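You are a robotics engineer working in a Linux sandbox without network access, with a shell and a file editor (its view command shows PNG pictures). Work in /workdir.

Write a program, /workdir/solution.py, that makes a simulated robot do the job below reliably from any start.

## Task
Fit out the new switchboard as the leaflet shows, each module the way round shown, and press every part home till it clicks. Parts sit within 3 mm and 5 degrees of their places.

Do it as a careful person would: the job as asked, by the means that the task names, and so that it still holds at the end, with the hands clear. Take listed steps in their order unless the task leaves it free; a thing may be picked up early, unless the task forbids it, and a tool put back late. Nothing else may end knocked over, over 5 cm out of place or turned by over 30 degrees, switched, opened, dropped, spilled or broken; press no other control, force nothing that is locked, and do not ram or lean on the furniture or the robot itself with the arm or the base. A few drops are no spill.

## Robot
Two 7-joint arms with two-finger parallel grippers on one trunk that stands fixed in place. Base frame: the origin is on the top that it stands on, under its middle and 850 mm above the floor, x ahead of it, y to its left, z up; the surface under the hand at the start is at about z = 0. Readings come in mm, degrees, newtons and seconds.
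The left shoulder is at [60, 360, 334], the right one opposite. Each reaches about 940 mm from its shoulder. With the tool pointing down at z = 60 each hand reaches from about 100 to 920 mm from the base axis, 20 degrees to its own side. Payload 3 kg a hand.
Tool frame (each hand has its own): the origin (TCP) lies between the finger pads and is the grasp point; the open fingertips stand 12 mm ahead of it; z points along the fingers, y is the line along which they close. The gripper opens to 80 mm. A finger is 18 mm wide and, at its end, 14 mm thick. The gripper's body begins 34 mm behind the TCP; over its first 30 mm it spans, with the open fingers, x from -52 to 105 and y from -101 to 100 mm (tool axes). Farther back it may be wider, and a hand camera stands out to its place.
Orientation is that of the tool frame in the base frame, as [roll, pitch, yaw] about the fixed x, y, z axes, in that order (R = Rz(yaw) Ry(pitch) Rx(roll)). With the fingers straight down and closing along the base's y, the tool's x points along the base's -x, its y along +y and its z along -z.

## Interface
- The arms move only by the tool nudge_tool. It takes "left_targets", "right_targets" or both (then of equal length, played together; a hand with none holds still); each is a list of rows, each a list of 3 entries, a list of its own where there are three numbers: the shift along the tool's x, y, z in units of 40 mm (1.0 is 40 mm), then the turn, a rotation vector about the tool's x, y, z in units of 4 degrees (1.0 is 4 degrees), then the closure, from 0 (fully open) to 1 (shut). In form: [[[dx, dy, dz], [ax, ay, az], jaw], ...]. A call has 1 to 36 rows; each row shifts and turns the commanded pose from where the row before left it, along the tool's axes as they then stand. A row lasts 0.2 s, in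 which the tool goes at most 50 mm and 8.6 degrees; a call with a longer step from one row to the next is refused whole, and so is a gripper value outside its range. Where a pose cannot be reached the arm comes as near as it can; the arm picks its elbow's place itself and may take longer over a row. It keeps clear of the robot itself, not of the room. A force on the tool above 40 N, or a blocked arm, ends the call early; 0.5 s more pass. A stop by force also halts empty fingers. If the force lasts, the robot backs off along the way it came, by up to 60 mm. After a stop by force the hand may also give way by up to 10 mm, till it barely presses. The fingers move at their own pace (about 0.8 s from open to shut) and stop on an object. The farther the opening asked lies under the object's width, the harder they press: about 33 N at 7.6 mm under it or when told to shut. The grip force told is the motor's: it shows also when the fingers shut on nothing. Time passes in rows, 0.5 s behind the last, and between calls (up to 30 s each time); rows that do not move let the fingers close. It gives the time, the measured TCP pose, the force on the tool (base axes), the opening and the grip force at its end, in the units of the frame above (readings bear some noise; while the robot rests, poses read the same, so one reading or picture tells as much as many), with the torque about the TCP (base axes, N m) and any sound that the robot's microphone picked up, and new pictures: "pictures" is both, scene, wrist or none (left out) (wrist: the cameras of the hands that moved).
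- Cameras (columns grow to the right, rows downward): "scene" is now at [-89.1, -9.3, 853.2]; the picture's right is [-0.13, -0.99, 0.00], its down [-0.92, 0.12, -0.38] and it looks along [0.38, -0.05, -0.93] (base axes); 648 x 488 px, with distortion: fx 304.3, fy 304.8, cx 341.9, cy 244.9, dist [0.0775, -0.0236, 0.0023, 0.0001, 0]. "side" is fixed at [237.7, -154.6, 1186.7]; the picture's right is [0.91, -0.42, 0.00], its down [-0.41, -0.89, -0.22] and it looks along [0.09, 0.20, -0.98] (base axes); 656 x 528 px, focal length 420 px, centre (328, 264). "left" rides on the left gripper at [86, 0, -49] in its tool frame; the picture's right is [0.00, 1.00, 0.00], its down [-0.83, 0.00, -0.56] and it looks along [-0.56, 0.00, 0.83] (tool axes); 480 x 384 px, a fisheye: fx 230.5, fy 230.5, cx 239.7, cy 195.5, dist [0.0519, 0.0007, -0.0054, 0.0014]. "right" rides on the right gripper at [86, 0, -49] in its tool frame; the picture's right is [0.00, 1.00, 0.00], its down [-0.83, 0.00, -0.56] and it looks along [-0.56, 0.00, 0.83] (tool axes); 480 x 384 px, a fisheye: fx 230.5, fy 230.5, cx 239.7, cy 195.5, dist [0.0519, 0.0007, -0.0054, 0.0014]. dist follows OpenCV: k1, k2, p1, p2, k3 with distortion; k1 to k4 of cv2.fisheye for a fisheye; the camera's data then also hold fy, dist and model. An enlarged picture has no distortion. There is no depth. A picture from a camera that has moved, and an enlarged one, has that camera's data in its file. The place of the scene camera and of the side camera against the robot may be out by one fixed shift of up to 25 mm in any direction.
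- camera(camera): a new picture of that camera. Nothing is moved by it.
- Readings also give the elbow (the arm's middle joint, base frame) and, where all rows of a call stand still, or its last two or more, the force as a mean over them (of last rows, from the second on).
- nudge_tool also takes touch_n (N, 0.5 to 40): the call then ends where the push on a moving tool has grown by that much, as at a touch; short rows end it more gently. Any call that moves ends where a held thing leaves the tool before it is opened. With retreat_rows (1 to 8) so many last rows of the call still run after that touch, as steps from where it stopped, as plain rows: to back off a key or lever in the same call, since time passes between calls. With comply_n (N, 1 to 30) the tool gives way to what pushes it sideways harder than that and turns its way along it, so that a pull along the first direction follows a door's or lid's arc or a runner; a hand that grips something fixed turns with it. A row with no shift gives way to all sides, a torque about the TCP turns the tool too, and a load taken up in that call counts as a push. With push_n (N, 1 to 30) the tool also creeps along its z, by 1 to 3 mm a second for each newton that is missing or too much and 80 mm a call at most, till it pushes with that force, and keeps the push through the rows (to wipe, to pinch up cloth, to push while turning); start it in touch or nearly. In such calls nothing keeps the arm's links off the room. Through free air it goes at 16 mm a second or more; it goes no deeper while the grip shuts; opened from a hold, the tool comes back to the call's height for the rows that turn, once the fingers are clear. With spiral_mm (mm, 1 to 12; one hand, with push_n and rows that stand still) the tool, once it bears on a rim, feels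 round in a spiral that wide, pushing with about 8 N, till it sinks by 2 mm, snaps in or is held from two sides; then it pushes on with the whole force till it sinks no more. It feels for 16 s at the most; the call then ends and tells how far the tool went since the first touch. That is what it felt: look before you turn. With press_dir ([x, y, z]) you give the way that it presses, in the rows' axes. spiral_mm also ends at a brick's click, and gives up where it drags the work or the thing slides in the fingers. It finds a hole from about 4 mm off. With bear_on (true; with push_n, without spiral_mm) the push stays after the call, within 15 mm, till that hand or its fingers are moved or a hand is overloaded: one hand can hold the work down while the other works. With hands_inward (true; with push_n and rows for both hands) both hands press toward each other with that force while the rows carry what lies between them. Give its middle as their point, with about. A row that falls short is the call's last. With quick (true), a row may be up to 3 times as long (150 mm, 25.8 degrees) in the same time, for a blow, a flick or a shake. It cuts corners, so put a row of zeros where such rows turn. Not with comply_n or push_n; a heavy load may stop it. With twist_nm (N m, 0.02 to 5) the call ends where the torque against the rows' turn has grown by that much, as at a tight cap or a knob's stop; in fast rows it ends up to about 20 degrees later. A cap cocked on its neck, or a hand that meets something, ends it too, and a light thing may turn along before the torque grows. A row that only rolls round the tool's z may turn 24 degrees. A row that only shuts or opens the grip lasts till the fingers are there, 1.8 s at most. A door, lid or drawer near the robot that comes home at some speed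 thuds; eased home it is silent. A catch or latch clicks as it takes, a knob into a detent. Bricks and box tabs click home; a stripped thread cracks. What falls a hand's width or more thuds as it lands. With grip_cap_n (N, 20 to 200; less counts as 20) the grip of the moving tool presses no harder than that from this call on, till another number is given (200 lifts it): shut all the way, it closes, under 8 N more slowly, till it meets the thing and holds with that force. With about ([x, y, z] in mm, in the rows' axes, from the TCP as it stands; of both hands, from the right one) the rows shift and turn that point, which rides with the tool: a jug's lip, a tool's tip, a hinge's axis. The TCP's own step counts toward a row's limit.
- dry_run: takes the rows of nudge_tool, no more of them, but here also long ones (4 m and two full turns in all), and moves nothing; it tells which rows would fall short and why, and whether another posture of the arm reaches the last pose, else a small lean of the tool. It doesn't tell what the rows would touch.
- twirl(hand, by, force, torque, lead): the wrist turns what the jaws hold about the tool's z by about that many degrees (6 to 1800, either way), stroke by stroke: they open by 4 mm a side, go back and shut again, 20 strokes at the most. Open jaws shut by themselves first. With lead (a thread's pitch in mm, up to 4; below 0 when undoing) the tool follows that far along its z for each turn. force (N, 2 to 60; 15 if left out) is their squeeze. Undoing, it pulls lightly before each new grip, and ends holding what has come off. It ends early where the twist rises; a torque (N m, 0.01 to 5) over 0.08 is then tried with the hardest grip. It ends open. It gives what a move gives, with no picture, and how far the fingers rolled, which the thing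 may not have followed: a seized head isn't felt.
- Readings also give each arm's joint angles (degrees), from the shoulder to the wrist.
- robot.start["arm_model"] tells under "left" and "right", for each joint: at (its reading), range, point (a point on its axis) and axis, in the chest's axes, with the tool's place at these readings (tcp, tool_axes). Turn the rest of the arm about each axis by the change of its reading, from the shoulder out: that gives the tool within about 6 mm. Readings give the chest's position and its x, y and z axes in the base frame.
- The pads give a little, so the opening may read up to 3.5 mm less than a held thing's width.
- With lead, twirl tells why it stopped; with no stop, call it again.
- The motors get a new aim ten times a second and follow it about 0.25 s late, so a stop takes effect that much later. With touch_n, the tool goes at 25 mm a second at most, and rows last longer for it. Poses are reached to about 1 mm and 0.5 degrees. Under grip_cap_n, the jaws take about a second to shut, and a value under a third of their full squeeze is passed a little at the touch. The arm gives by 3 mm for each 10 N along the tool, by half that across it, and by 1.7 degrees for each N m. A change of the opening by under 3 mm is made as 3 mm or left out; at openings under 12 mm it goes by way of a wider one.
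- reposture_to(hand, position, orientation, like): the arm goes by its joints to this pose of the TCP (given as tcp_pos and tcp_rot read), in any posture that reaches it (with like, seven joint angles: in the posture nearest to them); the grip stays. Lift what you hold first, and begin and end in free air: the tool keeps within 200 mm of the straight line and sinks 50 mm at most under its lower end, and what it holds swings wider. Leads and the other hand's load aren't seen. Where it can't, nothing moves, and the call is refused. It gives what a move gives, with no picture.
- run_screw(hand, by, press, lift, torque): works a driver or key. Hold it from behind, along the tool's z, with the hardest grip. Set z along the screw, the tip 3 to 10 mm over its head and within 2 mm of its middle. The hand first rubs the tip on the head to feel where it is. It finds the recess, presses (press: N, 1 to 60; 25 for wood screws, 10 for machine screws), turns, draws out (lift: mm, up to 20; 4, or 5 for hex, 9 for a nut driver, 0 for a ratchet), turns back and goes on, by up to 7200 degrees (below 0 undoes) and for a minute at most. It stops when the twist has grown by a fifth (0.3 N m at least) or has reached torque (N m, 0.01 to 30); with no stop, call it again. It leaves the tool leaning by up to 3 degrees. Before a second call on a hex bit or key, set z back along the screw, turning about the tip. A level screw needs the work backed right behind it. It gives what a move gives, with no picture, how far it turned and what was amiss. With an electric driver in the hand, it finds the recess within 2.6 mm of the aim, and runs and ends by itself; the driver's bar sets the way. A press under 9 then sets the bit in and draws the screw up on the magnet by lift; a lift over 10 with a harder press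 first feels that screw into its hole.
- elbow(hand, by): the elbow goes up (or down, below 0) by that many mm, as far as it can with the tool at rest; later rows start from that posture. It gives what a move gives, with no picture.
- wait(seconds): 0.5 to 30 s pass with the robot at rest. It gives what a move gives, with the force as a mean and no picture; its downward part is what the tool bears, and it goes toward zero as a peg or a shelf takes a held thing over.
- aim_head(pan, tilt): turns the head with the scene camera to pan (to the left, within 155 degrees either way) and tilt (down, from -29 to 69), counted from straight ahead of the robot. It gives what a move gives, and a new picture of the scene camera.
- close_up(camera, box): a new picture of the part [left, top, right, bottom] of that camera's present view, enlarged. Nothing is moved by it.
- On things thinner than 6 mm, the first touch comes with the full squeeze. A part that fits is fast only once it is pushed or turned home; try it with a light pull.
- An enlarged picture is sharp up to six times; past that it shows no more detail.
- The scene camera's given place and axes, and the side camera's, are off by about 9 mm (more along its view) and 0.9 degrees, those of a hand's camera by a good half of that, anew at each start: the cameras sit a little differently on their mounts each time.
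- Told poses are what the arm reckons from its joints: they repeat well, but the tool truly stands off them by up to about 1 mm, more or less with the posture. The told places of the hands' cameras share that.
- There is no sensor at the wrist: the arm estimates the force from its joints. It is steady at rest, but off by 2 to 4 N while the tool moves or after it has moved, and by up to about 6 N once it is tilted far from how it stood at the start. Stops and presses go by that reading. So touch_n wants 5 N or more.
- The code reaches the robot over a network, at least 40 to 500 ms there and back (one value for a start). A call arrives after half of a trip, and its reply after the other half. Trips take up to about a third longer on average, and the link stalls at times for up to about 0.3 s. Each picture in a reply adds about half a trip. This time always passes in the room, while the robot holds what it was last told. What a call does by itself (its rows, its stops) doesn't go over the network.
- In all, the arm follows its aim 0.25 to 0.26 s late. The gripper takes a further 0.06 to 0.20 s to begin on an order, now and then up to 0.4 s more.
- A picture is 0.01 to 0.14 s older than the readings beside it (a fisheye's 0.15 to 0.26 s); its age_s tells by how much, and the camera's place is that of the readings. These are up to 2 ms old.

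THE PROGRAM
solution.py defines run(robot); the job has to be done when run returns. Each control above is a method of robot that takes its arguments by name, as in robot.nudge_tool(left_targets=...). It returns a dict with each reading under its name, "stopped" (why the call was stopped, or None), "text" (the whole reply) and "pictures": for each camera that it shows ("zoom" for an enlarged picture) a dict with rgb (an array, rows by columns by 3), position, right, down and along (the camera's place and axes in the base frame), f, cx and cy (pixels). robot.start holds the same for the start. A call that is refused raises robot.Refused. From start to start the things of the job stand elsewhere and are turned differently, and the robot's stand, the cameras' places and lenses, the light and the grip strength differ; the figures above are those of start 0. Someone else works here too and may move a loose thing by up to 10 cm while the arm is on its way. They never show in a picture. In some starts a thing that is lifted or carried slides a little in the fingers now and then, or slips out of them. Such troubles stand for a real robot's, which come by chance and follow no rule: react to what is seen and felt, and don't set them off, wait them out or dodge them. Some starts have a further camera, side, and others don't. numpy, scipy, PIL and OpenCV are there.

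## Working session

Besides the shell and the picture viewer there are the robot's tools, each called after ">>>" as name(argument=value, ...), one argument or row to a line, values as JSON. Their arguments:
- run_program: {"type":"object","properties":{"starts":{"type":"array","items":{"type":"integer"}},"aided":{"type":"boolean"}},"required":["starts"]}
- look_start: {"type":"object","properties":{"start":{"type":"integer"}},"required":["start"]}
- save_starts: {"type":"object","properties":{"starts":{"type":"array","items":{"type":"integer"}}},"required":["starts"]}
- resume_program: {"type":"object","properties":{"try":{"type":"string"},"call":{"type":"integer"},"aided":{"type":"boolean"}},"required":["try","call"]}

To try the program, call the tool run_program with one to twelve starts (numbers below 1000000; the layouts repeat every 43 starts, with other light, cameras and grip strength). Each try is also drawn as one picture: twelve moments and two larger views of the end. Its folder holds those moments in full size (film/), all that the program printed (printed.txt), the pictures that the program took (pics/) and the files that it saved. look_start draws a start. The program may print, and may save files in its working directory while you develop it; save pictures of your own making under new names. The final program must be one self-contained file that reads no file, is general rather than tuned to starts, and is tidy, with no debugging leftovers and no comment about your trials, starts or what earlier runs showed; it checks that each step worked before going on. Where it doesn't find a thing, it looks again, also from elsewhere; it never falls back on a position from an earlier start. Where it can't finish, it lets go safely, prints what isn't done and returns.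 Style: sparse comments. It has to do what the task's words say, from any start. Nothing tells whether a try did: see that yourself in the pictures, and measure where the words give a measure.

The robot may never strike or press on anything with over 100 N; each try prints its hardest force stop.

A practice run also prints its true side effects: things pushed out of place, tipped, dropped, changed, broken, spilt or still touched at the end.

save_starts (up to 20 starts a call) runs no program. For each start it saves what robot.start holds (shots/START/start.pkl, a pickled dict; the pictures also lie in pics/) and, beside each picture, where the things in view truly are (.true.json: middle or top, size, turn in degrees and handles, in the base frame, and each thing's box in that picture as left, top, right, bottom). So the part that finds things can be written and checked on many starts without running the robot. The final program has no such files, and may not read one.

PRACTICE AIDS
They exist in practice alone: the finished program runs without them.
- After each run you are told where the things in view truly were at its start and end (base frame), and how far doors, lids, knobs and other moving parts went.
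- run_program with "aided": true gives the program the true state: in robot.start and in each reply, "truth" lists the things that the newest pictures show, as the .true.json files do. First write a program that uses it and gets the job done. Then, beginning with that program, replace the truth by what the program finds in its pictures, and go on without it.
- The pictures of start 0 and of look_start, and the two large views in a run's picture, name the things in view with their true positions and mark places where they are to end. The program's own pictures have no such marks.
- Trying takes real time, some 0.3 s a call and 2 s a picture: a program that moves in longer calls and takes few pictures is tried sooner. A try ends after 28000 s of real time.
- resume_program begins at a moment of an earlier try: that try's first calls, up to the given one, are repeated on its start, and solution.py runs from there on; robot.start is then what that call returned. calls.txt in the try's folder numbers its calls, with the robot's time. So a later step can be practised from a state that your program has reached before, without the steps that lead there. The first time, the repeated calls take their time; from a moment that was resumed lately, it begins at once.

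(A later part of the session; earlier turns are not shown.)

```bash
cd /workdir && cat src/b_shapes.py src/c_vision.py
```

```text
# ---------------------------------------------------------------- the parts, each in its own frame

def path(*corners, piece=5):
    """A polyline cut into short pieces."""
    pieces = []
    for start, end in zip(corners, corners[1:]):
        points = np.linspace(start, end, int(np.ceil(norm(np.subtract(end, start)) / piece)) + 1)
        pieces += zip(points, points[1:])
    return pieces


def rectangle(width, length, z, x=0, y=0, piece=5):
    corners = [(x + a * width / 2, y + b * length / 2, z) for a, b in ((1, 1), (-1, 1), (-1, -1), (1, -1), (1, 1))]
    return path(*corners, piece=piece)


def circle(diameter, z, x=0, y=0):
    angles = np.linspace(0, 2 * np.pi, max(8, int(diameter * 0.8)), endpoint=False)
    out = np.c_[np.cos(angles), np.sin(angles), 0 * angles] * diameter / 2
    along = np.c_[-out[:, 1], out[:, 0], 0 * angles] * angles[1] * 0.4
    return list(zip(out + (x, y, z) - along, out + (x, y, z) + along))


def uprights(width, length, low, high):
    return [piece for a in (-1, 1) for b in (-1, 1)
            for piece in path((a * width / 2, b * length / 2, low), (a * width / 2, b * length / 2, high))]


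def block(width, length, low, high, x=0, y=0):
    return (x - width / 2, y - length / 2, low), (x + width / 2, y + length / 2, high)


def drum(diameter, low, high):
    return [block(diameter * np.cos(a), diameter * np.sin(a), low, high) for a in np.radians([15, 35, 55, 75])]


def unblocked(points, eye, blockers):
    """Which of the points the eye sees past these placed blocks."""
    free = np.ones(len(points), bool)
    for place, blocks in blockers:
        back = np.linalg.inv(place)
        start = apply(back, points)[:, None]
        way = apply(back, eye) - start + 1e-9
        low, high = (blocks[:, 0] - start) / way, (blocks[:, 1] - start) / way
        enters, leaves = np.minimum(low, high).max(-1), np.maximum(low, high).min(-1)
        free &= ~(np.maximum(enters, 0) < np.minimum(leaves, 1)).any(1)
    return free


class Shape:
    """Edges to be seen, solid blocks and spots of known colour; the origin is on the ground under the middle."""

    def __init__(self, edges, blocks, spots, lookalikes=(0,), attitude=np.eye(4)):
        self.makings, self.lookalikes, self.attitude = (edges, blocks, spots), lookalikes, attitude
        self.edges, self.blocks = apply(attitude, edges), np.array(blocks, float)
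        places = apply(attitude, [place for place, _ in spots])
        colours = np.array([colour for _, colour in spots], float)
        self.spots, self.colours = places[self.is_bare(places)], colours[self.is_bare(places)]
        self.radius, self.top = norm(self.edges).max(), self.edges[..., 2].max()

    def is_bare(self, points):
        return unblocked(points + (0, 0, 1.9), (0, 0, 1e6), [(self.attitude, self.blocks + [[-0.3], [0.3]])])

    def solid(self, place):
        return place @ self.attitude, self.blocks + [[0.15], [-0.15]]

    def tipped(self, yaw, tilt):
        """The shape turned by yaw, then tipped over toward x."""
        rotation = turn('YZ', [tilt, yaw])
        x, _, z = (self.edges.reshape(-1, 3) @ rotation.T).T
        return Shape(*self.makings, (0, 180), pose((-(x.min() + x.max()) / 2, 0, -z.min()), rotation))


WHITE, GREY, BLACK, HOLE = (210, 208, 206), (178, 183, 196), (70, 71, 76), (52, 51, 51)
BLUE, RED, GREEN, ORANGE = (96, 138, 195), (198, 58, 45), (90, 166, 82), (222, 133, 58)
SLATE, YELLOW, CREAM, BODY = (93, 92, 96), (205, 175, 63), (180, 168, 145), (58, 60, 63)
FACE, QUARTERS = 33, (0, 90, 180, 270)


def module(width, colour, edges=(), blocks=(), spots=(), lookalikes=QUARTERS):
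    body = width - 2.4, 39.8
    edges = [*rectangle(width, 44, FACE), *rectangle(width, 44, 24), *uprights(width, 44, 24, FACE),
             *rectangle(*body, 3), *uprights(*body, 3, 23), *edges]
    rim = [((x * (width / 2 - 4), y * 19.7, FACE), colour) for x in (-1, 1) for y in (-1, 1)]
    return Shape(edges, [block(width, 44, 24, FACE), block(*body, 1.5, 24), *blocks], [*rim, *spots], lookalikes)


def bare_module(width, colour, edges=(), blocks=()):
    """A module as it shows from its sides and from below."""
    body, foot = (width - 2.5, 39.8), (width - 5.5, 36.8)
    edges = [*rectangle(width, 44, FACE), *rectangle(width, 44, 24), *uprights(width, 44, 24, FACE),
             *rectangle(*body, 24), *rectangle(*body, 4.2), *uprights(*body, 4.2, 23), *rectangle(*foot, 0.2), *edges]
    sides = [(-1, -0.6), (-1, 0), (-1, 0.6), (-0.5, 1), (0, 1), (0.5, 1), (-0.5, -1), (0.5, -1), (1, -0.6), (1, 0.6)]
    spots = [*(((x * width / 2, y * 22, 28.5), colour) for x, y in sides),
             *(((x * body[0] / 2, y * body[1] / 2, z), BODY) for x, y in sides for z in (9, 18)),
             *(((x * foot[0] / 3, y * foot[1] / 3, 0), BODY) for x, y in sides)]
    return Shape(edges, [block(width, 44, 24, FACE), block(*body, 4.2, 24), block(*foot, 0.2, 4.2), *blocks], spots)


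def rocker(colour):
    def sloped(points):
        return np.add(points, np.array(points)[..., 1:2] * [0, 0, 0.077] + [0, 0, 35.55])

    edges = [*sloped(rectangle(16.8, 35.3, 0) + rectangle(11, 5.5, 0.2, y=-12.7)), *rectangle(16.8, 35.3, FACE)]
    spots = [*((sloped((x, y, 0.2)), colour) for x in (-3, 3) for y in (0, 12.7)),
             *((sloped((x, -12.7, 0.2)), WHITE) for x in (-2, 2))]
    blocks = [block(16.8, 35.3, FACE, 34.2), block(16.8, 5, FACE, 36.5, y=15.1)]
    return module(21.7, WHITE, edges, blocks, spots, (0, 180))


def holed(colour, holes, edges=(), blocks=()):
    """A wide module with round marks; what the marks' quarter turns would cover is plain."""
    centres = np.array([(x, y, FACE) for _, x, y in holes])
    plain = [point for angle in QUARTERS[1:] for point in centres @ turn('z', angle)
             if norm(centres - point).min() > 6.5]
    spots = [*((point, HOLE) for point, (size, _, _) in zip(centres, holes) if size > 2.5),
             *((point, colour) for point in plain)]
    rims = [piece for size, x, y in holes for piece in circle(size, FACE, x, y)]
    return module(44.2, colour, [*rims, *edges], blocks, spots)


def cap(colour):
    edges = [*circle(39.9, 9), *circle(39.9, 11), *circle(38.1, 12.3), *rectangle(13.5, 22.6, 26.2, piece=4),
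             *rectangle(13.6, 23.9, 12.3, piece=4), *uprights(14, 23.1, 13.3, 25.2)]
    spots = [*(((0, y, 26.2), colour) for y in (-7, 0, 7)), *(((x, 0, 12.3), colour) for x in (-14, 14))]
    return Shape(edges, [*drum(39.9, 9, 11), *drum(38.1, 11, 12.3), block(13.5, 22.6, 12.3, 26.2)], spots)


def bare_cap(colour, pins):
    """A cap with its pins, as it shows from any side."""
    edges, blocks, spots = cap(colour).makings
    edges = [*edges, *(piece for x, y in pins for piece in circle(5, 0, x, y))]
    blocks = [*blocks, *(block(5, 5, 0.3, 9, x, y) for x, y in pins)]
    faces = [*((x, y, 9) for x in (-5, 5) for y in (-3, 3)), *((x, y, 22) for x in (-6.75, 6.75) for y in (-5, 5)),
             *((x, y, 22) for x in (-2, 2) for y in (-11.3, 11.3))]
    return Shape(edges, blocks, [*spots, *((place, colour) for place in faces)])


def bare_knob():
    """The knob as it shows on its side."""
    flanks = [piece for side in (1, -1) for piece in path((0, side * 12.9, 0), (0, side * 11.75, 16), piece=2)]
    return Shape([*circle(23.5, 16), *circle(25.8, 0), *flanks], drum(23.5, 0, 16),
                 [((-12.3, y, z), BLACK) for y in (-3, 3) for z in (4, 12)])


def case():
    arrow = path((-10.4, 56.8, 36), (10.4, 56.8, 36), (0, 71.2, 36), (-10.4, 56.8, 36))
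    edges = rectangle(222, 152, 36, piece=10) + arrow
    for y, walls in ((32, (-67.5, -45, -22.5, 0, 22.5, 67.5)), (-32, (-67.5, -22.5, 0, 22.5, 67.5))):
        for left, right in zip(walls, walls[1:]):
            edges += rectangle(right - left - 2.2, 41, 36, (left + right) / 2, y, piece=7)
    spots = [*(((x, 61, 36), YELLOW) for x in (-2, 0, 2)),
             *(((x, y, 36), SLATE) for x, y in ((0, -61), (-30, 61), (30, 61), (0, 0)))]
    return Shape(edges, [block(222, 152, 0, 36)], spots, (0, 180))


def cover():
    edges = rectangle(222.1, 151.3, 7.45, piece=10) + rectangle(221.6, 151.9, 1.1, piece=10)
    edges += [piece for z in (0, 8) for y in (32.05, -32.05) for piece in rectangle(136.1, 46.2, z, y=y, piece=8)]
    blocks = [block(221.6, 17.9, 0, 7.45), *(block(221.6, 20.5, 0, 7.45, y=side * 65.4) for side in (1, -1)),
              *(block(42.8, 151.3, 0, 7.45, x=side * 89.45) for side in (1, -1)), block(140, 17.9, 0, 8),
              *(block(140, 2, 0, 8, y=side * 56.15) for side in (1, -1)),
              *(block(2, 114, 0, 8, x=side * 69.05) for side in (1, -1))]
    return Shape(edges, blocks, [((x, y, 8), CREAM) for x in (-85, -40, 40, 85) for y in (-65, 0, 65)])


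COVER = 'cover plate'
SHAPES = {
    'case': case(),
    COVER: cover(),
    'black rocker': rocker(BLACK),
    'blue bell push': rocker(BLUE),
    'red lamp rocker': rocker(RED),
    'blank module': module(21.7, WHITE, spots=[((0, y, FACE), WHITE) for y in (-12, -6, 0, 6, 12)], lookalikes=(0,)),
    'fan regulator': holed(WHITE, [(1.5 + 0.68 * i, *turn('z', -60 * i)[:2, 1] * 17.3) for i in range(5)],
                           circle(4, 42.4), drum(6, FACE, 42.3)),
    'white outlet': holed(WHITE, [(5.9, 0, 11.3), (5.9, -9.5, -10.7), (5.9, 9.5, -10.7),
                                  (4.2, -8.4, -0.9), (4.2, 8.4, -0.9)]),
    'grey outlet': holed(GREY, [(8.3, 0, 14.4), (8.3, -12.7, -11.1), (8.3, 12.7, -11.1)]),
    'knob': Shape(circle(23.5, 16) + circle(25.8, 0.2), drum(23.5, 0, 16),
                  [((x, y, 16), BLACK) for x in (-5, 5) for y in (-5, 5)]),
    'green cap': cap(GREEN),
    'orange cap': cap(ORANGE),
}

SMALL_PARTS = [kind for kind in SHAPES if kind not in ('case', COVER)]
COUNTER, TRAY_FLOOR, COVER_REST, CASE_TOP = 0, 4, 16, 36


def module_rests(yaw, width, tilts=(25, 55, 85, 120, 154)):
    return [(yaw, tilt, 35, width) if tilt < 135 else (yaw, tilt, 6, width - 3) for tilt in tilts]


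# How a fallen part may lie or lean: its yaw and tilt, and the height on its axis and the width at which it is gripped.
NARROW_RESTS = bare_module(21.7, WHITE), module_rests(0, 44) + module_rests(90, 21.7, (25, 55, 85, 120, 180))
WIDE_RESTS = module_rests(0, 44) + module_rests(90, 44, (85, 180))
CAP_RESTS = [(yaw, tilt, 10.5, 39.9) for yaw, tilt in ((0, 40), (90, 40), (270, 40), (0, 131), (180, 131),
                                                       (90, 119), (270, 119), (0, 180))]
RESTS = {
    **dict.fromkeys(['black rocker', 'blue bell push', 'red lamp rocker', 'blank module'], NARROW_RESTS),
    'fan regulator': (bare_module(44.2, WHITE, circle(5, 42.4), drum(6, FACE, 42.3)), WIDE_RESTS[:-1]),
    'white outlet': (bare_module(44.2, WHITE), WIDE_RESTS),
    'grey outlet': (bare_module(44.2, GREY), WIDE_RESTS),
    'knob': (bare_knob(), [(0, 94, 10, 25)]),
    'green cap': (bare_cap(GREEN, [(0, 11.3), (-9.5, -10.7), (9.5, -10.7)]), CAP_RESTS),
    'orange cap': (bare_cap(ORANGE, [(0, 14.4), (-12.7, -11.1), (12.7, -11.1)]), CAP_RESTS),
}
FALLEN = {f'fallen {kind} ({number})': (kind, *rest)
          for kind, (_, rests) in RESTS.items() for number, rest in enumerate(rests)}
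SHAPES.update({name: RESTS[kind][0].tipped(yaw, tilt) for name, (kind, yaw, tilt, _, _) in FALLEN.items()})


def joined(parts, lookalikes=(0,)):
    """Parts at places that differ by quarter turns, as one shape."""
    parts = [(SHAPES[kind], place) for kind, place in parts]
    return Shape(np.vstack([apply(place, shape.edges) for shape, place in parts]),
                 np.vstack([np.sort(apply(place, shape.blocks), axis=1) for shape, place in parts]),
                 [spot for shape, place in parts for spot in zip(apply(place, shape.spots), shape.colours)], lookalikes)


def assembly(parts):
    return joined([('case', np.eye(4)), *parts], (0, 180))

# ---------------------------------------------------------------- vision

FAIR, CLEAR, GOOD = 0.33, 0.43, 0.5


class View:
    """An enlarged (pinhole) picture of a hand camera, with what is known to block its sight."""

    def __init__(self, picture, told, mount, blockers):
        self.told, self.camera = told, twisted(told, mount)
        self.focal, self.middle = picture['f'], np.array([picture['cx'], picture['cy']])
        self.image = cv2.GaussianBlur(np.asarray(picture['rgb'], np.float32), (0, 0), 0.8)
        self.size = np.array(self.image.shape[1::-1])
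        self.blockers, self.maps = blockers, {}

    def project(self, points, camera=None):
        local = apply(np.linalg.inv(self.camera if camera is None else camera), points)
        return local[..., :2] / np.maximum(local[..., 2:], 1) * self.focal + self.middle

    def sample(self, pixels):
        return cv2.remap(self.image, pixels.astype(np.float32), None, cv2.INTER_LINEAR,
                         borderMode=cv2.BORDER_REPLICATE)

    def shows(self, points, blockers=()):
        pixels = self.project(points)
        inside = ((pixels > 3) & (pixels < self.size - 4)).all(-1)
        return inside & unblocked(points, self.camera[:3, 3], [*self.blockers, *blockers])

    def edge_maps(self, z, corner, size, cell):
        """Seen from straight above at a level: how clearly an edge runs in each of eight directions."""
        key = z, *corner, *size, cell
        if key not in self.maps:
            fine = int(np.ceil(cell / 0.9))
            x, y = np.meshgrid(*(corner[i] + np.arange(size[i] * fine) * cell / fine for i in (0, 1)))
            pixels = self.project(np.dstack([x, y, np.full_like(x, z)]))
            above = cv2.GaussianBlur(self.sample(pixels), (0, 0), 0.8)
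            inside = ((pixels > 2) & (pixels < self.size - 3)).all(-1)
            dx, dy = (cv2.Sobel(above, cv2.CV_32F, *order) / 4 for order in ((1, 0), (0, 1)))
            floor = 4 + 0.06 * above.mean(-1)
            maps = []
            for angle in np.arange(8) * np.pi / 8:
                across, along = (norm(dx * np.float32(np.cos(a)) + dy * np.float32(np.sin(a)))
                                 for a in (angle + np.pi / 2, angle))
                clear = np.maximum(across - 2 * along, 0)
                clear = np.where(inside, clear / (clear + floor), np.float32(0.2))
                maps.append(cv2.dilate(clear, np.ones((fine + 1 | 1,) * 2))[::fine, ::fine].copy())
            self.maps[key] = maps
        return self.maps[key]


class Contour:
    """The picture's edges that run beside each visible piece of a shape's outline."""

    def __init__(self, view, shape, place, reach, blockers=()):
        blockers = [shape.solid(place), *blockers]
        ends = apply(place, shape.edges)
        pixels = view.project(ends)
        along = pixels[:, 1] - pixels[:, 0]
        self.shown = (view.shows(ends[:, 0], blockers) & view.shows(ends[:, 1], blockers)
                      & (norm(along) > 1.5))
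        self.view, self.count = view, int(self.shown.sum())
        if not self.count:
            return
        pixels, along = pixels[self.shown], along[self.shown]
        self.points = shape.edges[self.shown].mean(1)
        self.normals = along[:, ::-1] * [1, -1] / norm(along)[:, None]
        self.pixels = view.project(apply(place, self.points))
        self.scale = view.focal / apply(np.linalg.inv(view.camera) @ place, self.points)[:, 2]
        span = int(reach * self.scale.max()) + 4
        steps = np.arange(-span, span + 1)
        line = self.pixels[:, None] + steps[:, None] * self.normals[:, None]
        profile = np.mean([view.sample(line + t * along[:, None]) for t in np.linspace(-0.4, 0.4, 7)], 0)
        slope = norm(profile[:, 2:] - profile[:, :-2])
        before, here, after = slope[:, :-2], slope[:, 1:-1], slope[:, 2:]
        peak = (here >= before) & (here > after)
        floor = 2.5 + 0.04 * profile[:, 2:-2].mean(-1)
        self.offsets = steps[2:-2] + peak * 0.5 * (before - after) / np.minimum(before - 2 * here + after, -1e-6)
        self.weights = peak * here ** 2 / (here ** 2 + floor ** 2)

    def moves(self, place, camera=None):
        """How far, in pixels, each piece lies from where the picture was read."""
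        return ((self.view.project(apply(place, self.points), camera) - self.pixels) * self.normals).sum(-1)

    def nearest(self, moves, width):
        """Offset and weight of the edge that suits each piece best."""
        spread = np.maximum(width * self.scale, 0.7)[:, None]
        weights = self.weights * np.exp(-0.5 * ((self.offsets - moves[:, None]) / spread) ** 2)
        best = np.arange(self.count), weights.argmax(1)
        return self.offsets[best], weights[best]

    def slopes(self, place):
        return np.array([self.moves(twisted(place, 0.01 * axis)) for axis in np.eye(6)]).T / 0.01

    def best_twist(self, place, spans, step):
        """Tries a grid of twists within the spans."""
        slopes = self.slopes(place)
        effect = np.percentile(np.abs(slopes) / self.scale[:, None], 90, axis=0)
        counts = np.floor(np.asarray(spans) * effect / step + 0.5).astype(int)
        twists = np.stack(np.meshgrid(*[np.linspace(-s, s, 2 * n + 1) if n else [0]
                                        for s, n in zip(spans, counts)]), -1).reshape(-1, 6)
        width = self.offsets.shape[1]
        spread = np.maximum(0.7 * step * self.scale, 1)[:, None, None]
        lags = np.arange(width)[:, None] - np.arange(width)
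        table = (self.weights[:, None] * np.exp(-0.5 * (lags / spread) ** 2)).max(-1)
        index = np.clip(np.rint(twists @ slopes.T).astype(int) + width // 2, 0, width - 1)
        scores = table[np.arange(self.count), index].mean(1)
        scores -= 0.01 * norm(twists / np.maximum(spans, 1e-6))
        return twists[scores.argmax()]


def fit(view, shape, place, spans, slack, blockers=()):
    """Lays a shape's edges on the picture's: searched within spans, then settled with slack to each axis.

    Gives the pose and, for each visible piece of edge, how well the picture bears it out (0 to 1).
    """
    reach = max(spans[:3]) * 1.3 + np.radians(max(spans[3:])) * shape.radius + 1
    contour = Contour(view, shape, place, reach, blockers)
    if contour.count < 8:
        return place, np.zeros(1)
    step = max(0.5, max(spans[:3]) / 8, 1 / contour.scale.mean())
    place = twisted(place, contour.best_twist(place, spans, step))
    stiffness = 1 / np.maximum(slack, 1e-4) ** 2
    total = np.zeros(6)
    for width in (step, 0.5, 0.3):
        contour = Contour(view, shape, place, 3 * width, blockers)
        if contour.count < 8:
            return place, np.zeros(1)
        slopes, twist = contour.slopes(place), np.zeros(6)
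        for _ in range(6):
            offsets, weights = contour.nearest(slopes @ twist, width)
            weighed = slopes.T * weights / np.maximum(0.5 * contour.scale, 1) ** 2
            twist = np.linalg.solve(weighed @ slopes + np.diag(stiffness), weighed @ offsets - stiffness * total)
        place, total = twisted(place, twist), total + twist
    return place, contour.nearest(contour.moves(place), 0.45)[1] ** 2


def fit_freely(view, shape, place, span, tilt=0):
    """Fits a thing at any distance near its place, and at a tilt of up to about so many degrees."""
    ray, fits = place[:3, 3] - view.camera[:3, 3], []
    tilts = [[0, 3, 4, tilt, 0, 0], [3, 0, 4, 0, tilt, 0]] if tilt else []
    for farther in range(-21, 22, 7):
        fitted = shifted(place, farther * ray / norm(ray))
        for spans in [span, span, 0, 0, 0, 2], *tilts, [3, 3, 4, 0, 0, 1], [1, 1, 1, 0, 0, 0]:
            fitted, borne = fit(view, shape, fitted, spans, [99, 99, 9, 2 + tilt, 2 + tilt, 9])
        fits.append((fitted, borne))
    return max(fits, key=lambda fitted: fitted[1].mean())


def fit_along(view, shape, place, reach, *limits):
    """The best of fits begun all along the x axis, which a long thing's outline pins down least."""
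    fits = [fit(view, shape, place @ flat(x, 0, 0), *limits) for x in range(-reach, reach + 1, 6)]
    return max(fits, key=lambda fitted: fitted[1].mean() - 0.001 * apart(fitted[0], place))


def colour_misfits(view, shape, place):
    """How badly the picture shows each of a shape's colours (0 to 9)."""
    spots = apply(place, shape.spots)
    shown = view.shows(spots, [shape.solid(place)])
    if view.shows(spots).mean() < 0.5 or shown.sum() < 2:
        return np.full(1, 9.0)
    seen, wanted = np.log(view.sample(view.project(spots[shown])[None])[0] + 15), np.log(shape.colours[shown] + 15)
    lighter = (seen - wanted).mean(1)
    tint = norm(seen - wanted - lighter[:, None]) / (0.15 + 0.35 * norm(wanted - wanted.mean(1, keepdims=True)))
    shade = (lighter - np.clip(np.median(lighter), -0.35, 0.25)) / 0.45
    misfit = np.minimum(tint ** 2 + np.minimum(shade ** 2, 4), 9)
    return np.array([misfit[(wanted == colour).all(1)].mean() for colour in np.unique(wanted, axis=0)])


def likely_places(view, shape, level, window, count):
    """The best matches of a shape's upper edges, at any yaw, in a window (x, y, half width) of the counter."""
    middles, ways = shape.edges.mean(1), shape.edges[:, 1] - shape.edges[:, 0]
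    upper = (np.abs(ways[:, 2]) < 0.75 * norm(ways)) & shape.is_bare(middles)
    middles, ways = middles[upper], ways[upper]
    cell, rim = (1.5, 27) if shape.radius < 70 else (3, 47)
    size = int(2 * window[2] / cell)
    corner = np.subtract(window[:2], window[2] + rim * cell)
    maps = [view.edge_maps(2 * round(z / 2), corner, (size + 2 * rim,) * 2, cell) for z in level + middles[:, 2]]
    yaws = np.linspace(0, 360, 48 if shape.radius < 70 else 144, endpoint=False)
    scores = np.zeros((len(yaws), size, size), np.float32)
    for index, yaw in enumerate(yaws):
        shifts = np.rint(middles @ turn('z', yaw).T / cell).astype(int) + rim
        directions = np.rint((np.degrees(np.arctan2(ways[:, 1], ways[:, 0])) + yaw) / 22.5).astype(int) % 8
        for clearness, (x, y, _), direction in zip(maps, shifts, directions):
            scores[index] += clearness[direction][y:y + size, x:x + size]
    best, places = scores.max(0) / len(middles), []
    while len(places) < count and best.max() > 0.3:
        y, x = np.unravel_index(best.argmax(), best.shape)
        places.append(flat(*corner + (np.array([x, y]) + rim) * cell, level, yaws[scores[:, y, x].argmax()]))
        cv2.circle(best, (int(x), int(y)), 8, 0, -1)
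    return places


@dataclass(eq=False)
class Sighting:
    kind: str
    place: np.ndarray
    support: float
    evidence: float

    @property
    def is_likely(self):
        """The many ways to lie make chance matches of a fallen part common, so more must speak for one."""
        if self.kind in FALLEN:
            return self.support > GOOD and self.evidence > min(11, len(SHAPES[self.kind].edges) / 15)
        return self.support > FAIR


def weigh(view, kind, place, borne):
    misfit = colour_misfits(view, SHAPES[kind], place).max()
    return Sighting(kind, place, borne.mean() - 0.06 * misfit, (borne - 0.4).sum() - 4 * misfit)


def is_over(case, place):
    return (np.abs(apply(np.linalg.inv(case), place[:3, 3])[:2]) < (111, 76)).all()


def fit_fallen(view, shape, place):
    """Fits a part that touches the level of its place, at about its shape's tilt."""
    level = place[2, 3]
    for spans in [7, 3, 0, 0, 0, 8], [6, 1, 0, 0, 16, 0], [1, 5, 0, 12, 0, 0], [3, 1, 0, 0, 6, 4]:
        place, _ = fit(view, shape, place, spans, [9, 9, 0.5, 3, 6, 9])
        ray = place[:3, 3] - view.camera[:3, 3]
        place = shifted(place, ray / ray[2] * (level - apply(place, shape.edges)[..., 2].min()))
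        if colour_misfits(view, shape, place).max() > 3.5 or tilt_of(place) > 22:
            return place, np.zeros(1)
    return fit(view, shape, place, [1, 1, 0, 0, 0, 0], [9, 9, 0.5, 2, 2, 3])


def fit_upright(view, shape, place):
    swing = 0 if shape is SHAPES['knob'] else np.degrees(5 / shape.radius)
    return fit(view, shape, place, [2.5, 2.5, 0, 0, 0, swing], [9, 9, 0, 0, 0, swing])


def small_sightings(view, kind, window, case, levels):
    """Where a small part may be, each in the likeliest of its lookalike turns."""
    shape, method = SHAPES[kind], fit_fallen if kind in FALLEN else fit_upright
    for level in levels:
        for place in likely_places(view, shape, level, window, 7 if window[2] > 50 else 4):
            if is_over(case, place) == (level == CASE_TOP):
                fits = [method(view, shape, place @ flat(0, 0, 0, angle)) for angle in shape.lookalikes]
                yield max((weigh(view, kind, *fitted) for fitted in fits), key=lambda sighting: sighting.evidence)


def shows_through(view, board, case, part):
    """Whether edges of the board are seen where the part would hide them."""
    case, _ = fit(view, board, case, [2, 2, 0, 0, 0, 0], [3, 3, 0, 0, 0, 1])
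    contour = Contour(view, board, case, 1)
    if not contour.count:
        return False
    hidden = ~unblocked(apply(case, contour.points), view.camera[:3, 3], [SHAPES[part.kind].solid(part.place)])
    borne = contour.nearest(contour.moves(case), 0.45)[1][hidden] ** 2
    return len(borne) > 3 and borne.mean() > 0.35


def cover_sightings(view, window):
    """Where the cover may lie, level or askew."""
    for place in likely_places(view, SHAPES[COVER], COVER_REST, window, 2):
        yield weigh(view, COVER, *fit_freely(view, SHAPES[COVER], place, 4, 7))


def is_same(view, part, likelier):
    """Whether two sightings stand too close, or in the same line of sight, to be two things."""
    eye, (place, blocks) = view.camera[:3, 3], SHAPES[part.kind].solid(part.place)
    rays = apply(place, blocks.mean(1)) - eye
    in_line = not unblocked(eye - rays * eye[2] / rays[:, 2:], eye, [SHAPES[likelier.kind].solid(likelier.place)]).all()
    close = apart(part.place, likelier.place) < (100 if part.kind == COVER else 20)
    return close or in_line and likelier.kind in FALLEN


def recognise(view, kinds, window, case, levels):
    """The parts of these kinds that are in a window of the counter."""
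    sightings = [sighting for kind in kinds for sighting in
                 (cover_sightings(view, window) if kind == COVER
                  else small_sightings(view, kind, window, case, levels))]
    kept = []
    for sighting in sorted(sightings, key=lambda sighting: -sighting.evidence):
        if sighting.is_likely and not any(is_same(view, sighting, other) for other in kept):
            kept.append(sighting)
    return kept
```

```bash
cd /workdir && cat dbg.py dev.py sm.py lg.py m2.py t64.py; ls runs | tail -30
```

```text
import pickle, traceback, builtins, time as _time
np.set_printoptions(precision=2,suppress=True,linewidth=200,legacy='1.25')
_View=View.__init__
_n=[0];_calls=[0]
_log=open('log.txt','w');_jl=open('joints.txt','w');_al=open('adopt.txt','w')
def log(*a): builtins.print(*a,file=_log,flush=True)
def print(*a): log('PRINT',*a);builtins.print(*a)
def _init(self,picture,told,mount,blockers):
    _View(self,picture,told,mount,blockers);_n[0]+=1;self.n=_n[0]
    p=dict(picture);p.update(told=told,mount=mount.copy(),blockers=blockers);self.picture=p;self.canvas=np.asarray(p['rgb'])[:,:,::-1].copy()
    pickle.dump(p,open('v%03d.pkl'%self.n,'wb'));_log.write('[v%03d] '%self.n)
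    cv2.imwrite('v%03d.jpg'%self.n,self.canvas)
View.__init__=_init
def show(v,items):
    im=v.canvas
    for shape,T in items:
        c=Contour(v,shape,T,1,[s2.solid(T2) for s2,T2 in items if s2 is not shape])
        if not c.count: continue
        w=c.nearest(c.moves(T),.45)[1]**2
        for e,wi in zip(v.project(apply(T,shape.edges[c.shown])),w):
            m=e.mean(0);e=m+(e-m)*.5
            cv2.line(im,tuple((e[0]*16).astype(int)),tuple((e[1]*16).astype(int)),(0,255,0) if wi>.4 else (255,0,255),1,cv2.LINE_AA,4)
    cv2.imwrite('v%03d.jpg'%v.n,im)
def note_reply(arm,stopped):
    q=arm.reading('joint angles')
    if q[3]>150 and arm.tool[2,3]<90: builtins.print(_calls[0],arm.tool[:3,3].round(),round(lean_of(arm.tool)),q.round(),'gap',arm.kinematics.wrist_gap(q[None]).round(),stopped and stopped[:60],file=_jl,flush=True)
    h=[l for l in arm.reply['text'].split('\n') if 'heard' in l]
    if h or (stopped and 'the force' not in stopped[:45]): log('   !',_calls[0],arm.tool[:3,3].round(),'w',arm.reading('width'),h,stopped)
def _plain(x):
    if isinstance(x,(Sighting,Load)): return (type(x).__name__,dict(x.__dict__))
    return x
def _back(x):
    return globals()[x[0]](**x[1]) if isinstance(x,tuple) and x and x[0] in('Sighting','Load') else x
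def checkpoint(job,name):
    log('=====' if name in SHAPES else '  --',name,'t',(job.arm or job.arms['left']).reply['time'],'call',_calls[0])
    d={k:v for k,v in job.__dict__.items() if k not in('robot','arms','arm','board')}
    d['seen']=[_plain(s) for s in job.seen];d['released']=_plain(job.released)
    arms={s:{k:_plain(v) for k,v in a.__dict__.items() if k not in('robot','kinematics')} for s,a in job.arms.items()}
    pickle.dump((d,arms,job.arm and job.arm.side),open('state%d.pk'%_calls[0],'wb'))
def restore(robot,f):
    d,arms,side=pickle.load(open('/workdir/runs/'+f+'.pk','rb'))
    job=Job.__new__(Job);job.__dict__.update(d);job.seen=[_back(s) for s in job.seen];job.robot=robot;job.arms={};job.released=_back(d.get('released'));job.__dict__.setdefault('misses',0);job.__dict__.setdefault('dropped',{});job.__dict__.setdefault('tray_end',460);job.__dict__.setdefault('case_lost',False)
    for s,v in arms.items():
        a=job.arms[s]=Arm.__new__(Arm);a.__dict__.update({k:_back(x) for k,x in v.items()});a.robot=robot;a.__dict__.setdefault('lost',None);a.kinematics=Kinematics(robot.start,s);a.reply=robot.start
    job.arm=job.arms.get(side);job.board=assembly(job.fitted);_calls[0]=int(f.split('state')[1])
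    return job
class _Counting:
    def __init__(s,r): s._r=r;s._q={};s.start=r.start;s.Refused=r.Refused
    def __getattr__(s,n):
        def f(**k):
            _calls[0]+=1
            try: r=getattr(s._r,n)(**k)
            except s.Refused as e:
                if n=='reposture_to': _al.write(repr((_calls[0],k['hand'],list(s._q.get(k['hand'],[])),k['like'],None,str(e)))+'\n');_al.flush()
                raise
            if n=='reposture_to': _al.write(repr((_calls[0],k['hand'],list(s._q.get(k['hand'],[])),k['like'],list(r[k['hand']+'_joint angles']),r['stopped']))+'\n');_al.flush()
            for h in ('left','right'):
                if h+'_joint angles' in r: s._q[h]=r[h+'_joint angles']
            if r.get('stopped') and 'force' in r['stopped'] and 'as much as was asked' not in r['stopped']: log('   ! FORCE',_calls[0],r['stopped'][:200])
            return r
        return f
_run=run
def run(robot):
    try: _run(_Counting(robot))
    except Exception as e:
        log(traceback.format_exc());builtins.print('EXC',repr(e))
    log('END calls',_calls[0])
import pickle,glob,sys,time
for f in ('a_head','b_shapes','c_vision'): exec(open(f'/workdir/src/{f}.py').read())
from mont import mont
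np.set_printoptions(precision=2,suppress=True,linewidth=200)
def load(f): return pickle.load(open(f+'.pkl','rb'))
def hand_blocks(w):
    return np.array([block(20,15.5,-10,13,y=s*(w/2+7.4)) for s in (1,-1)]+[block(24,33,-40,-8,y=s*(w/2+16)) for s in (1,-1)]+[block(87,202,-100,-33,x=-8.5)],float)
def view_of(p,k):
    return View(p,told_of(p),np.array(k,float),[(pose(p['tcp'],p['R']),hand_blocks(p.get('width',80)))])
def draw(v,items,scale=1,rgb=None,thin=1):
    im=np.clip(v.image,0,255).astype(np.uint8)[:,:,::-1].copy() if rgb is None else rgb[:,:,::-1].copy()
    im=cv2.resize(im,None,fx=scale,fy=scale,interpolation=cv2.INTER_CUBIC)
    for shape,T in items:
        c=Contour(v,shape,T,1)
        if not c.count: continue
        w=c.nearest(c.moves(T),.35)[1]
        for e,wi in zip(v.project(apply(T,shape.edges[c.shown])),w):
            m=e.mean(0);e=(m+(e-m)*.6+.5)*scale-.5
            cv2.line(im,tuple((e[0]*16).astype(int)),tuple((e[1]*16).astype(int)),(0,255,0) if wi>.4 else (255,0,255),1,cv2.LINE_AA,4)
    return im

NAME={'switchboard case':'case','white outlet module':'white outlet','grey outlet module':'grey outlet','black fan knob':'knob','green safety cap':'green cap','orange safety cap':'orange cap'}
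def things(dd): return [(NAME.get(t['name'],t['name']),flat(*t['centre'][:2],t['foot_top_z'][0],t['yaw'])) for t in pickle.load(open(dd+'/truth.pk','rb')) if NAME.get(t['name'],t['name']) in SHAPES]
def vload(run,n,mount=None):
    p=pickle.load(open('/workdir/runs/%s/v%03d.pkl'%(run,n),'rb'));return View(p,told_of(p),p['mount'] if mount is None else mount,p['blockers'])
def told_of(p):
    return p['told'] if 'told' in p else pose(p['position'],Rotation.from_matrix(np.c_[p['right'],p['down'],p['along']]).as_matrix())
import sys,re,glob
# short summary of logs
for d in sys.argv[1:]:
  for f in sorted(glob.glob(f'/workdir/runs/{d}*/log.txt')):
    L=open(f).read().split('\n');print('#####',f.split('/')[-2],L[-2] if len(L)>1 else '')
    kind='';F=[];held=[];case=[];close=[];ins=[];reach=[]
    for l in L:
        m=re.match('===== (.*) t (.*) call (.*)',l)
        if m: kind=m[1];call=m[3]
        m=re.search(r'press (.*) (NO CLICK|CLICK)',l)
        if m:
            F.append(m[1].split()[-1 if m[2]=='CLICK' and 'NO' not in l else -2].split('/')[-1]+('' if 'NO CLICK' not in l else 'X'))
        m=re.search(r'held \[(.*)\] (\S+) (\S+)',l)
        if m:
            t=[float(x) for x in m[1].split()];held.append(float(m[2]))
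            if abs(t[4]-9)<2 and kind!='cover plate': t[4]-=9
            if abs(t[4])>2.5 or abs(t[2])>4 or abs(t[0])>3: print('  ',kind,l[:90])
        m=re.search(r'^case \[(.*)\] (\S+)',l)
        if m: case.append(float(m[2]))
        m=re.search(r'close .* sup (\S+)',l)
        if m: close.append(float(m[1]))
        m=re.search(r'inspect \[(.*)\] (\S+)',l)
        if m: ins.append(float(m[2]))
        m=re.search(r'reached (\S+) of (\S+)',l)
        if m and float(m[1])-float(m[2])>3.5: print('  ',kind,call,l)
        if re.search('PRINT(?! Every)|Traceback|Error|NO CLICK|RUB|spiral',l) or ('!' in l and "['heard: snap'] None" not in l): print('  ',kind,call,re.sub(r'\[v\d+\] ','',l)[:170])
    r=lambda x:'%.2f-%.2f(%d)'%(min(x),max(x),len(x)) if x else '-'
    print('   forces',*F,'| held',r(held),'case',r(case),'close',r(close),'insp',r(ins),'refused',sum('REFUSED' in l for l in L))
import sys,re
# compact log: lg.py run [from] [to]
L=open(f'/workdir/runs/{sys.argv[1]}/log.txt').read().split('\n')
def squeeze(l):
    return re.sub(r'(\[v(\d+)\] )(\[v\d+\] )*(\[v(\d+)\] )',r'[v\2-\5] ',l)
for l in L[int(sys.argv[2]) if len(sys.argv)>2 else 0:int(sys.argv[3]) if len(sys.argv)>3 else None]:
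    l=squeeze(l)
    if re.search(r'^  (lower|gripped|reached|--|press)|^case|REFUSED|heard: snap|held \[|inspect|calib|find case|^\[v005',l) and 'all' not in sys.argv: continue
    print(l[:170])
import sys,pickle,cv2,numpy as np
# m2.py cols size raw|ann run:n run:n ...
cols,size,mode=int(sys.argv[1]),int(sys.argv[2]),sys.argv[3];ims=[]
for a in sys.argv[4:]:
    r,ns=a.split(':')
    for n in ns.split(','):
        f='/workdir/runs/%s/v%03d'%(r,int(n))
        im=cv2.imread(f+'.jpg') if mode=='ann' else np.asarray(pickle.load(open(f+'.pkl','rb'))['rgb'])[:,:,::-1]
        im=cv2.resize(im,(size,size),interpolation=cv2.INTER_AREA if size<im.shape[0] else cv2.INTER_CUBIC);cv2.putText(im,r[4:]+':'+n,(3,14),0,.45,(0,255,255),1);ims.append(im)
while len(ims)%cols: ims.append(ims[0]*0)
cv2.imwrite('/workdir/v/a.png',np.vstack([np.hstack(ims[i:i+cols]) for i in range(0,len(ims),cols)]))
from dev import *
exec(open('src/d_motion.py').read())
import re,os
start=pickle.load(open('shots/0/start.pkl','rb'));K=Kinematics(start,'right');E=SHAPES[COVER].edges.reshape(-1,3)
pat=sys.argv[1] if len(sys.argv)>1 else '0[34]*'
for f in sorted(glob.glob(f'runs/{pat}/adopt.txt')):
    d=os.path.dirname(f);L=open(d+'/log.txt').read()
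    if '===== cover' not in L: continue
    L=L[L.index('===== cover'):]
    m=re.search(r'-- over t \S+ call (\d+)',L)
    if not m: continue
    over=int(m.group(1));st=pickle.load(open(f'{d}/state{over}.pk','rb'));held=st[1]['right']['held']
    if not held: continue
    hold=held[1]['hold'];rows=[eval(l) for l in open(f)];rows=[r for r in rows if r[1]=='right' and r[0]<=over]
    k=max(i for i in range(1,len(rows)) if rows[i][0]-rows[i-1][0]>5) if any(b[0]-a[0]>5 for a,b in zip(rows,rows[1:])) else 0;P=[]
    for n,h,q0,like,q1,s in rows[k:]:
        if q1 and q0:
            el,wr,tip,R=K.chain(np.linspace(q0,q1,12));P+=[apply(pose(t,r)@np.linalg.inv(hold),E) for t,r in zip(tip,R)]
    if not P: continue
    P=np.vstack(P);g=norm(P[:,:2]-K.shoulder[:2]);i=P[:,0].argmax()
    print(d[5:],'base %.0f at z %.0f'%(g.min(),P[g.argmin(),2]),'mast %.0f'%norm(P[:,:2]).min(),'xmax',P[i].round(),re.search(r'held (\[.*?\])',L).group(1),'RUB'*L[:L.find('===== knob')].count('RUB'))
042_start55
042_start60
042_start63
043_start101
043_start104
043_start86
043_start87
043_start88
043_start90
043_start91
043_start93
043_start96
043_start99
044_start105
044_start106
045_start30
045_start31
045_start32
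045_start33
045_start34
045_start35
045_start36
045_start37
045_start38
045_start39
046_start30
046_start33
046_start35
046_start36
046_start39
```

```bash
cd /workdir && sed -n '/===== cover/,$p' runs/046_start35/log.txt | cut -c1-220 | head -70; python3 m2.py 4 380 ann 046_start35:37,38,39,40,41,42,43,44
```

```text
===== cover plate t 774.6 call 447
[v035] [v036] [v037] calib [ -3.55   0.27  10.95  -0.19  -0.06  -0.05 232.3  -96.59  97.93] [0.7, 0.7, 0.65] 0.37424471611507215
[v038] [v039] close cover plate [ 281.97 -401.82   16.98] -90.1 sup 0.94 ev 105 cost 108 hold 180
  lower end [0.06 0.57 0.1 ] [ 0.3 -1.7 -0.2]
  gripped 16.9 40.4
REFUSED [-13.  -8.   1. 166. 161.  -7. -84.] [ 282. -447.  116.]
REFUSED [ -8.  -9.   2. 168. 147.  -7. -64.] [ 282. -447.  116.]
REFUSED [-30. -18.  25. 168. 158.   2. -92.] [ 337. -444.  151.]
REFUSED [-41. -17.  33. 167. 154.   3. -70.] [ 339. -469.  150.]
REFUSED [ 15.  -6. -30. 154. 163. -16. -90.] [ 339. -469.  150.]
  -- over t 924.5 call 517
[v040] held [ 1.63 -0.15  1.68  0.14 -1.45  0.61] 0.84 0.89
case [ 0.3  -0.03  0.14] 0.65
[v041] held [ 2.69 -0.13  1.66  0.16 -1.69  0.58] 0.89 0.89
case [0.04 0.02 0.05] 0.67
  lower end [-0.17  0.01  1.14] [ 1.8 -1.8  2.9]
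  reached 9.3 of 8.2
  -- placed t 935.6 call 525
[v042] inspect [ 0.36 -0.3   6.43  0.19  0.92  0.78] 0.36
case [-0.33  0.08 -0.03] 0.71
   ! 527 [224. -86.  82.] w 0.0 [] out of reach
  lower end [ 0.   -0.63 10.69] [ 2. -3.  2.]
  press 8.7/3 8.7/7 RUB 8.7/5 8.6/8 RUB 8.5/9 RUB 8.5/9 8.4/13 8.3/19 8.3/22 8.1/28 8.0/31 NO CLICK
   ! 542 [223. -98.  72.] w 0.0 [] out of reach
  lower end [0.1  0.03 0.81] [ 1.8 -2.   2.2]
  gripped 16.6 40.0
PRINT install: the cover plate has not clicked home
  -- over t 1006.0 call 557
[v043] held [-0.36 -0.19  3.09  0.03  4.71  0.15] 0.79 0.79
case [ 0.18  0.04 -0.14] 0.71
  lower end [-0.04 -0.32  0.3 ] [1.3 0.1 2. ]
  reached 7.4 of 7.1
  -- placed t 1015.0 call 563
[v044] inspect [ 0.05 -0.27 -0.44 -0.12 -0.36  0.52] 0.41
case [0.15 0.14 0.04] 0.64
  lower end [ 0.32  0.56 10.69] [ 1.  -1.1  1.4]
  press 8.7/1 8.6/6 8.6/11 RUB 8.7/8 RUB 8.6/9 RUB 8.6/9 8.5/13 8.3/20 8.2/24 8.2/27 8.1/35 NO CLICK
  lower end [-0.15 -0.37  0.91] [ 1.9 -0.8  1.1]
  gripped 16.6 40.0
PRINT install: the cover plate has not clicked home
  -- over t 1070.0 call 588
[v045] held [ 3.15 -0.2   3.    0.32  4.92 -0.04] 0.78 0.78
case [ 0.15  0.25 -0.  ] 0.7
[v046] held [ 4.33 -0.14  2.87  0.35  4.87 -0.05] 0.8 0.8
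case [ 0.12 -0.04  0.05] 0.7
  lower end [ 0.11 -1.03 -0.32] [ 2.3 -1.1  2.4]
  reached 6.7 of 7.0
  -- placed t 1081.3 call 596
[v047] inspect [ 0.93 -0.34 -0.35  0.09 -0.07  0.4 ] 0.48
  lower end [ 0.47 -0.18 10.99] [ 0.  -2.1  2.5]
  press 9.0/3 8.9/8 RUB 9.0/1 8.9/5 8.7/12 RUB 8.9/14 RUB 8.9/14 8.8/17 8.6/24 8.5/28 8.4/32 NO CLICK
  lower end [ 0.03 -0.11  0.61] [ 1.1 -0.8 -0.6]
  gripped 16.6 40.0
PRINT install: the cover plate has not clicked home
  -- over t 1135.5 call 621
[v048] held [ 1.48 -0.12  2.93  0.38  4.73 -0.12] 0.81 0.81
case [ 2.05 -0.02 -0.01] 0.7
[v049] held [ 1.77 -0.13  2.87  0.38  4.71 -0.07] 0.81 0.82
case [-0.12 -0.07 -0.05] 0.65
  lower end [-0.02 -0.35  0.8 ] [ 2.2 -0.7  3.1]
  reached 8.0 of 7.2
  -- placed t 1146.7 call 629
[v050] inspect [ 0.68 -0.38 -0.02 -0.06 -0.21  0.28] 0.47
  lower end [ 0.25 -0.02 10.99] [ 0.1 -1.9  2.6]
  press 9.0/3 8.9/9 RUB 9.1/3 9.0/6 8.9/14 RUB 8.8/13 RUB 8.8/13 8.7/16 8.6/23 8.4/26 8.3/30 NO CLICK
  lower end [-0.14 -0.25  0.71] [ 0.9 -2.9  2.5]
  gripped 16.6 39.7
PRINT install: the cover plate has not clicked home
  -- over t 1200.0 call 653
[v051] held [ 0.53 -0.2   2.81  0.17  4.61  0.06] 0.82 0.82
```

View /workdir/v/a.png

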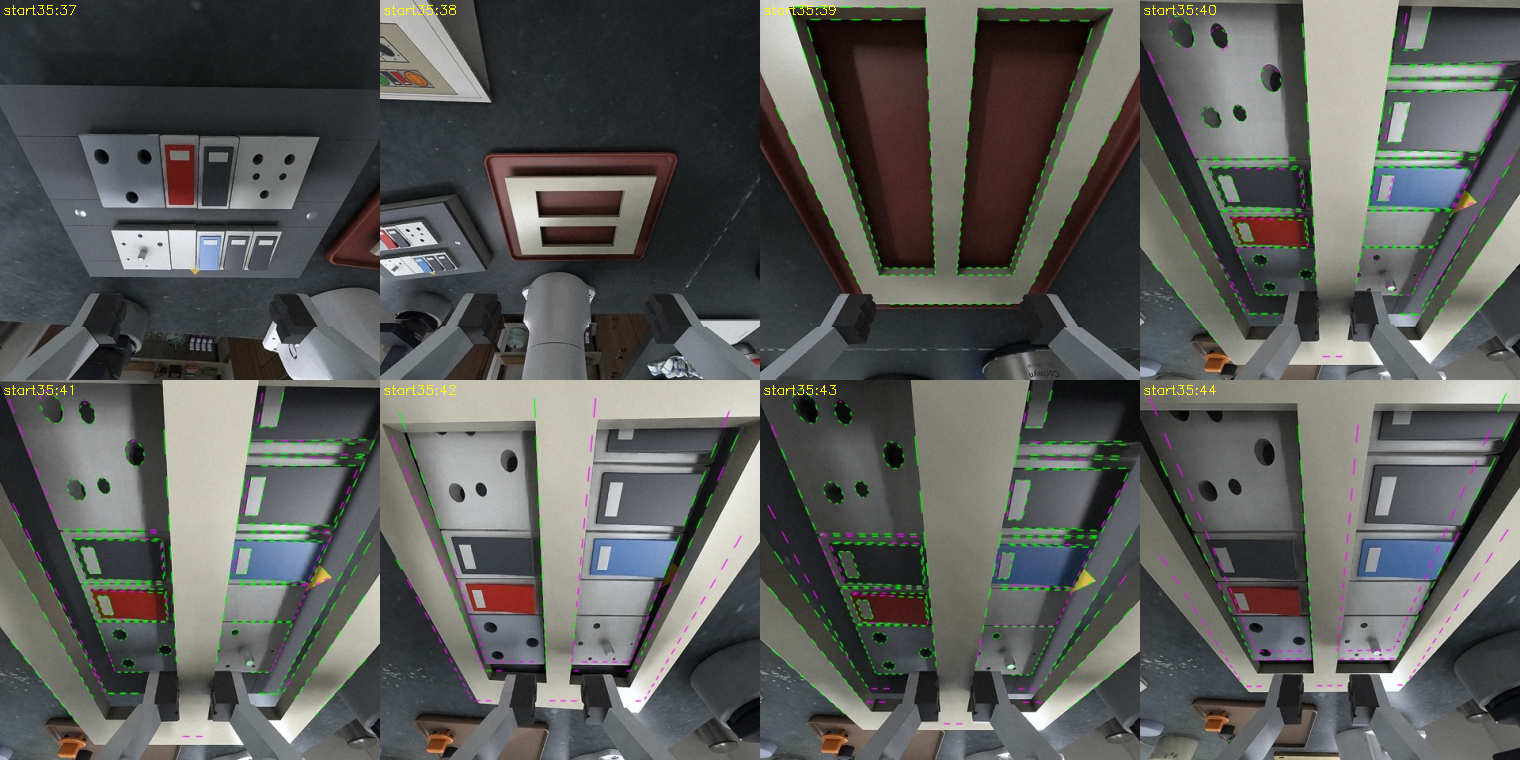

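```bash
cd /workdir && for f in runs/0[2-4]*/log.txt; do awk -v f=$(basename $(dirname $f)) '/=====/{k=$0} /slipped/{print f, k}' $f; done | sed 's/ t .*//' | awk '{$1=substr($1,5); print}' | sort | uniq -c | sort -k1 -n | tail -50; ls runs | wc -l
```

```text
      1 start1 ===== cover plate
      1 start1 ===== white outlet
      1 start10 ===== cover plate
      1 start20 ===== blue bell push
      1 start45 ===== blue bell push
      1 start46 ===== fan regulator
      1 start46 ===== red lamp rocker
      1 start46 ===== white outlet
      1 start51 ===== blank module
      1 start51 ===== blue bell push
      1 start51 ===== grey outlet
      1 start54 ===== blue bell push
      1 start54 ===== grey outlet
      1 start54 ===== knob
      1 start55 ===== fan regulator
      1 start55 ===== red lamp rocker
      1 start55 ===== white outlet
      1 start59 ===== blue bell push
      1 start60 ===== blank module
      1 start60 ===== fan regulator
      1 start60 ===== red lamp rocker
      1 start62 ===== black rocker
      1 start62 ===== grey outlet
      1 start62 ===== orange cap
      1 start63 ===== black rocker
      1 start63 ===== blue bell push
      1 start63 ===== fan regulator
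      1 start67 ===== black rocker
      1 start8 ===== black rocker
      1 start8 ===== blue bell push
      1 start91 ===== fan regulator
      2 start3 ===== green cap 0
      3 start50 ===== red lamp rocker
138
```

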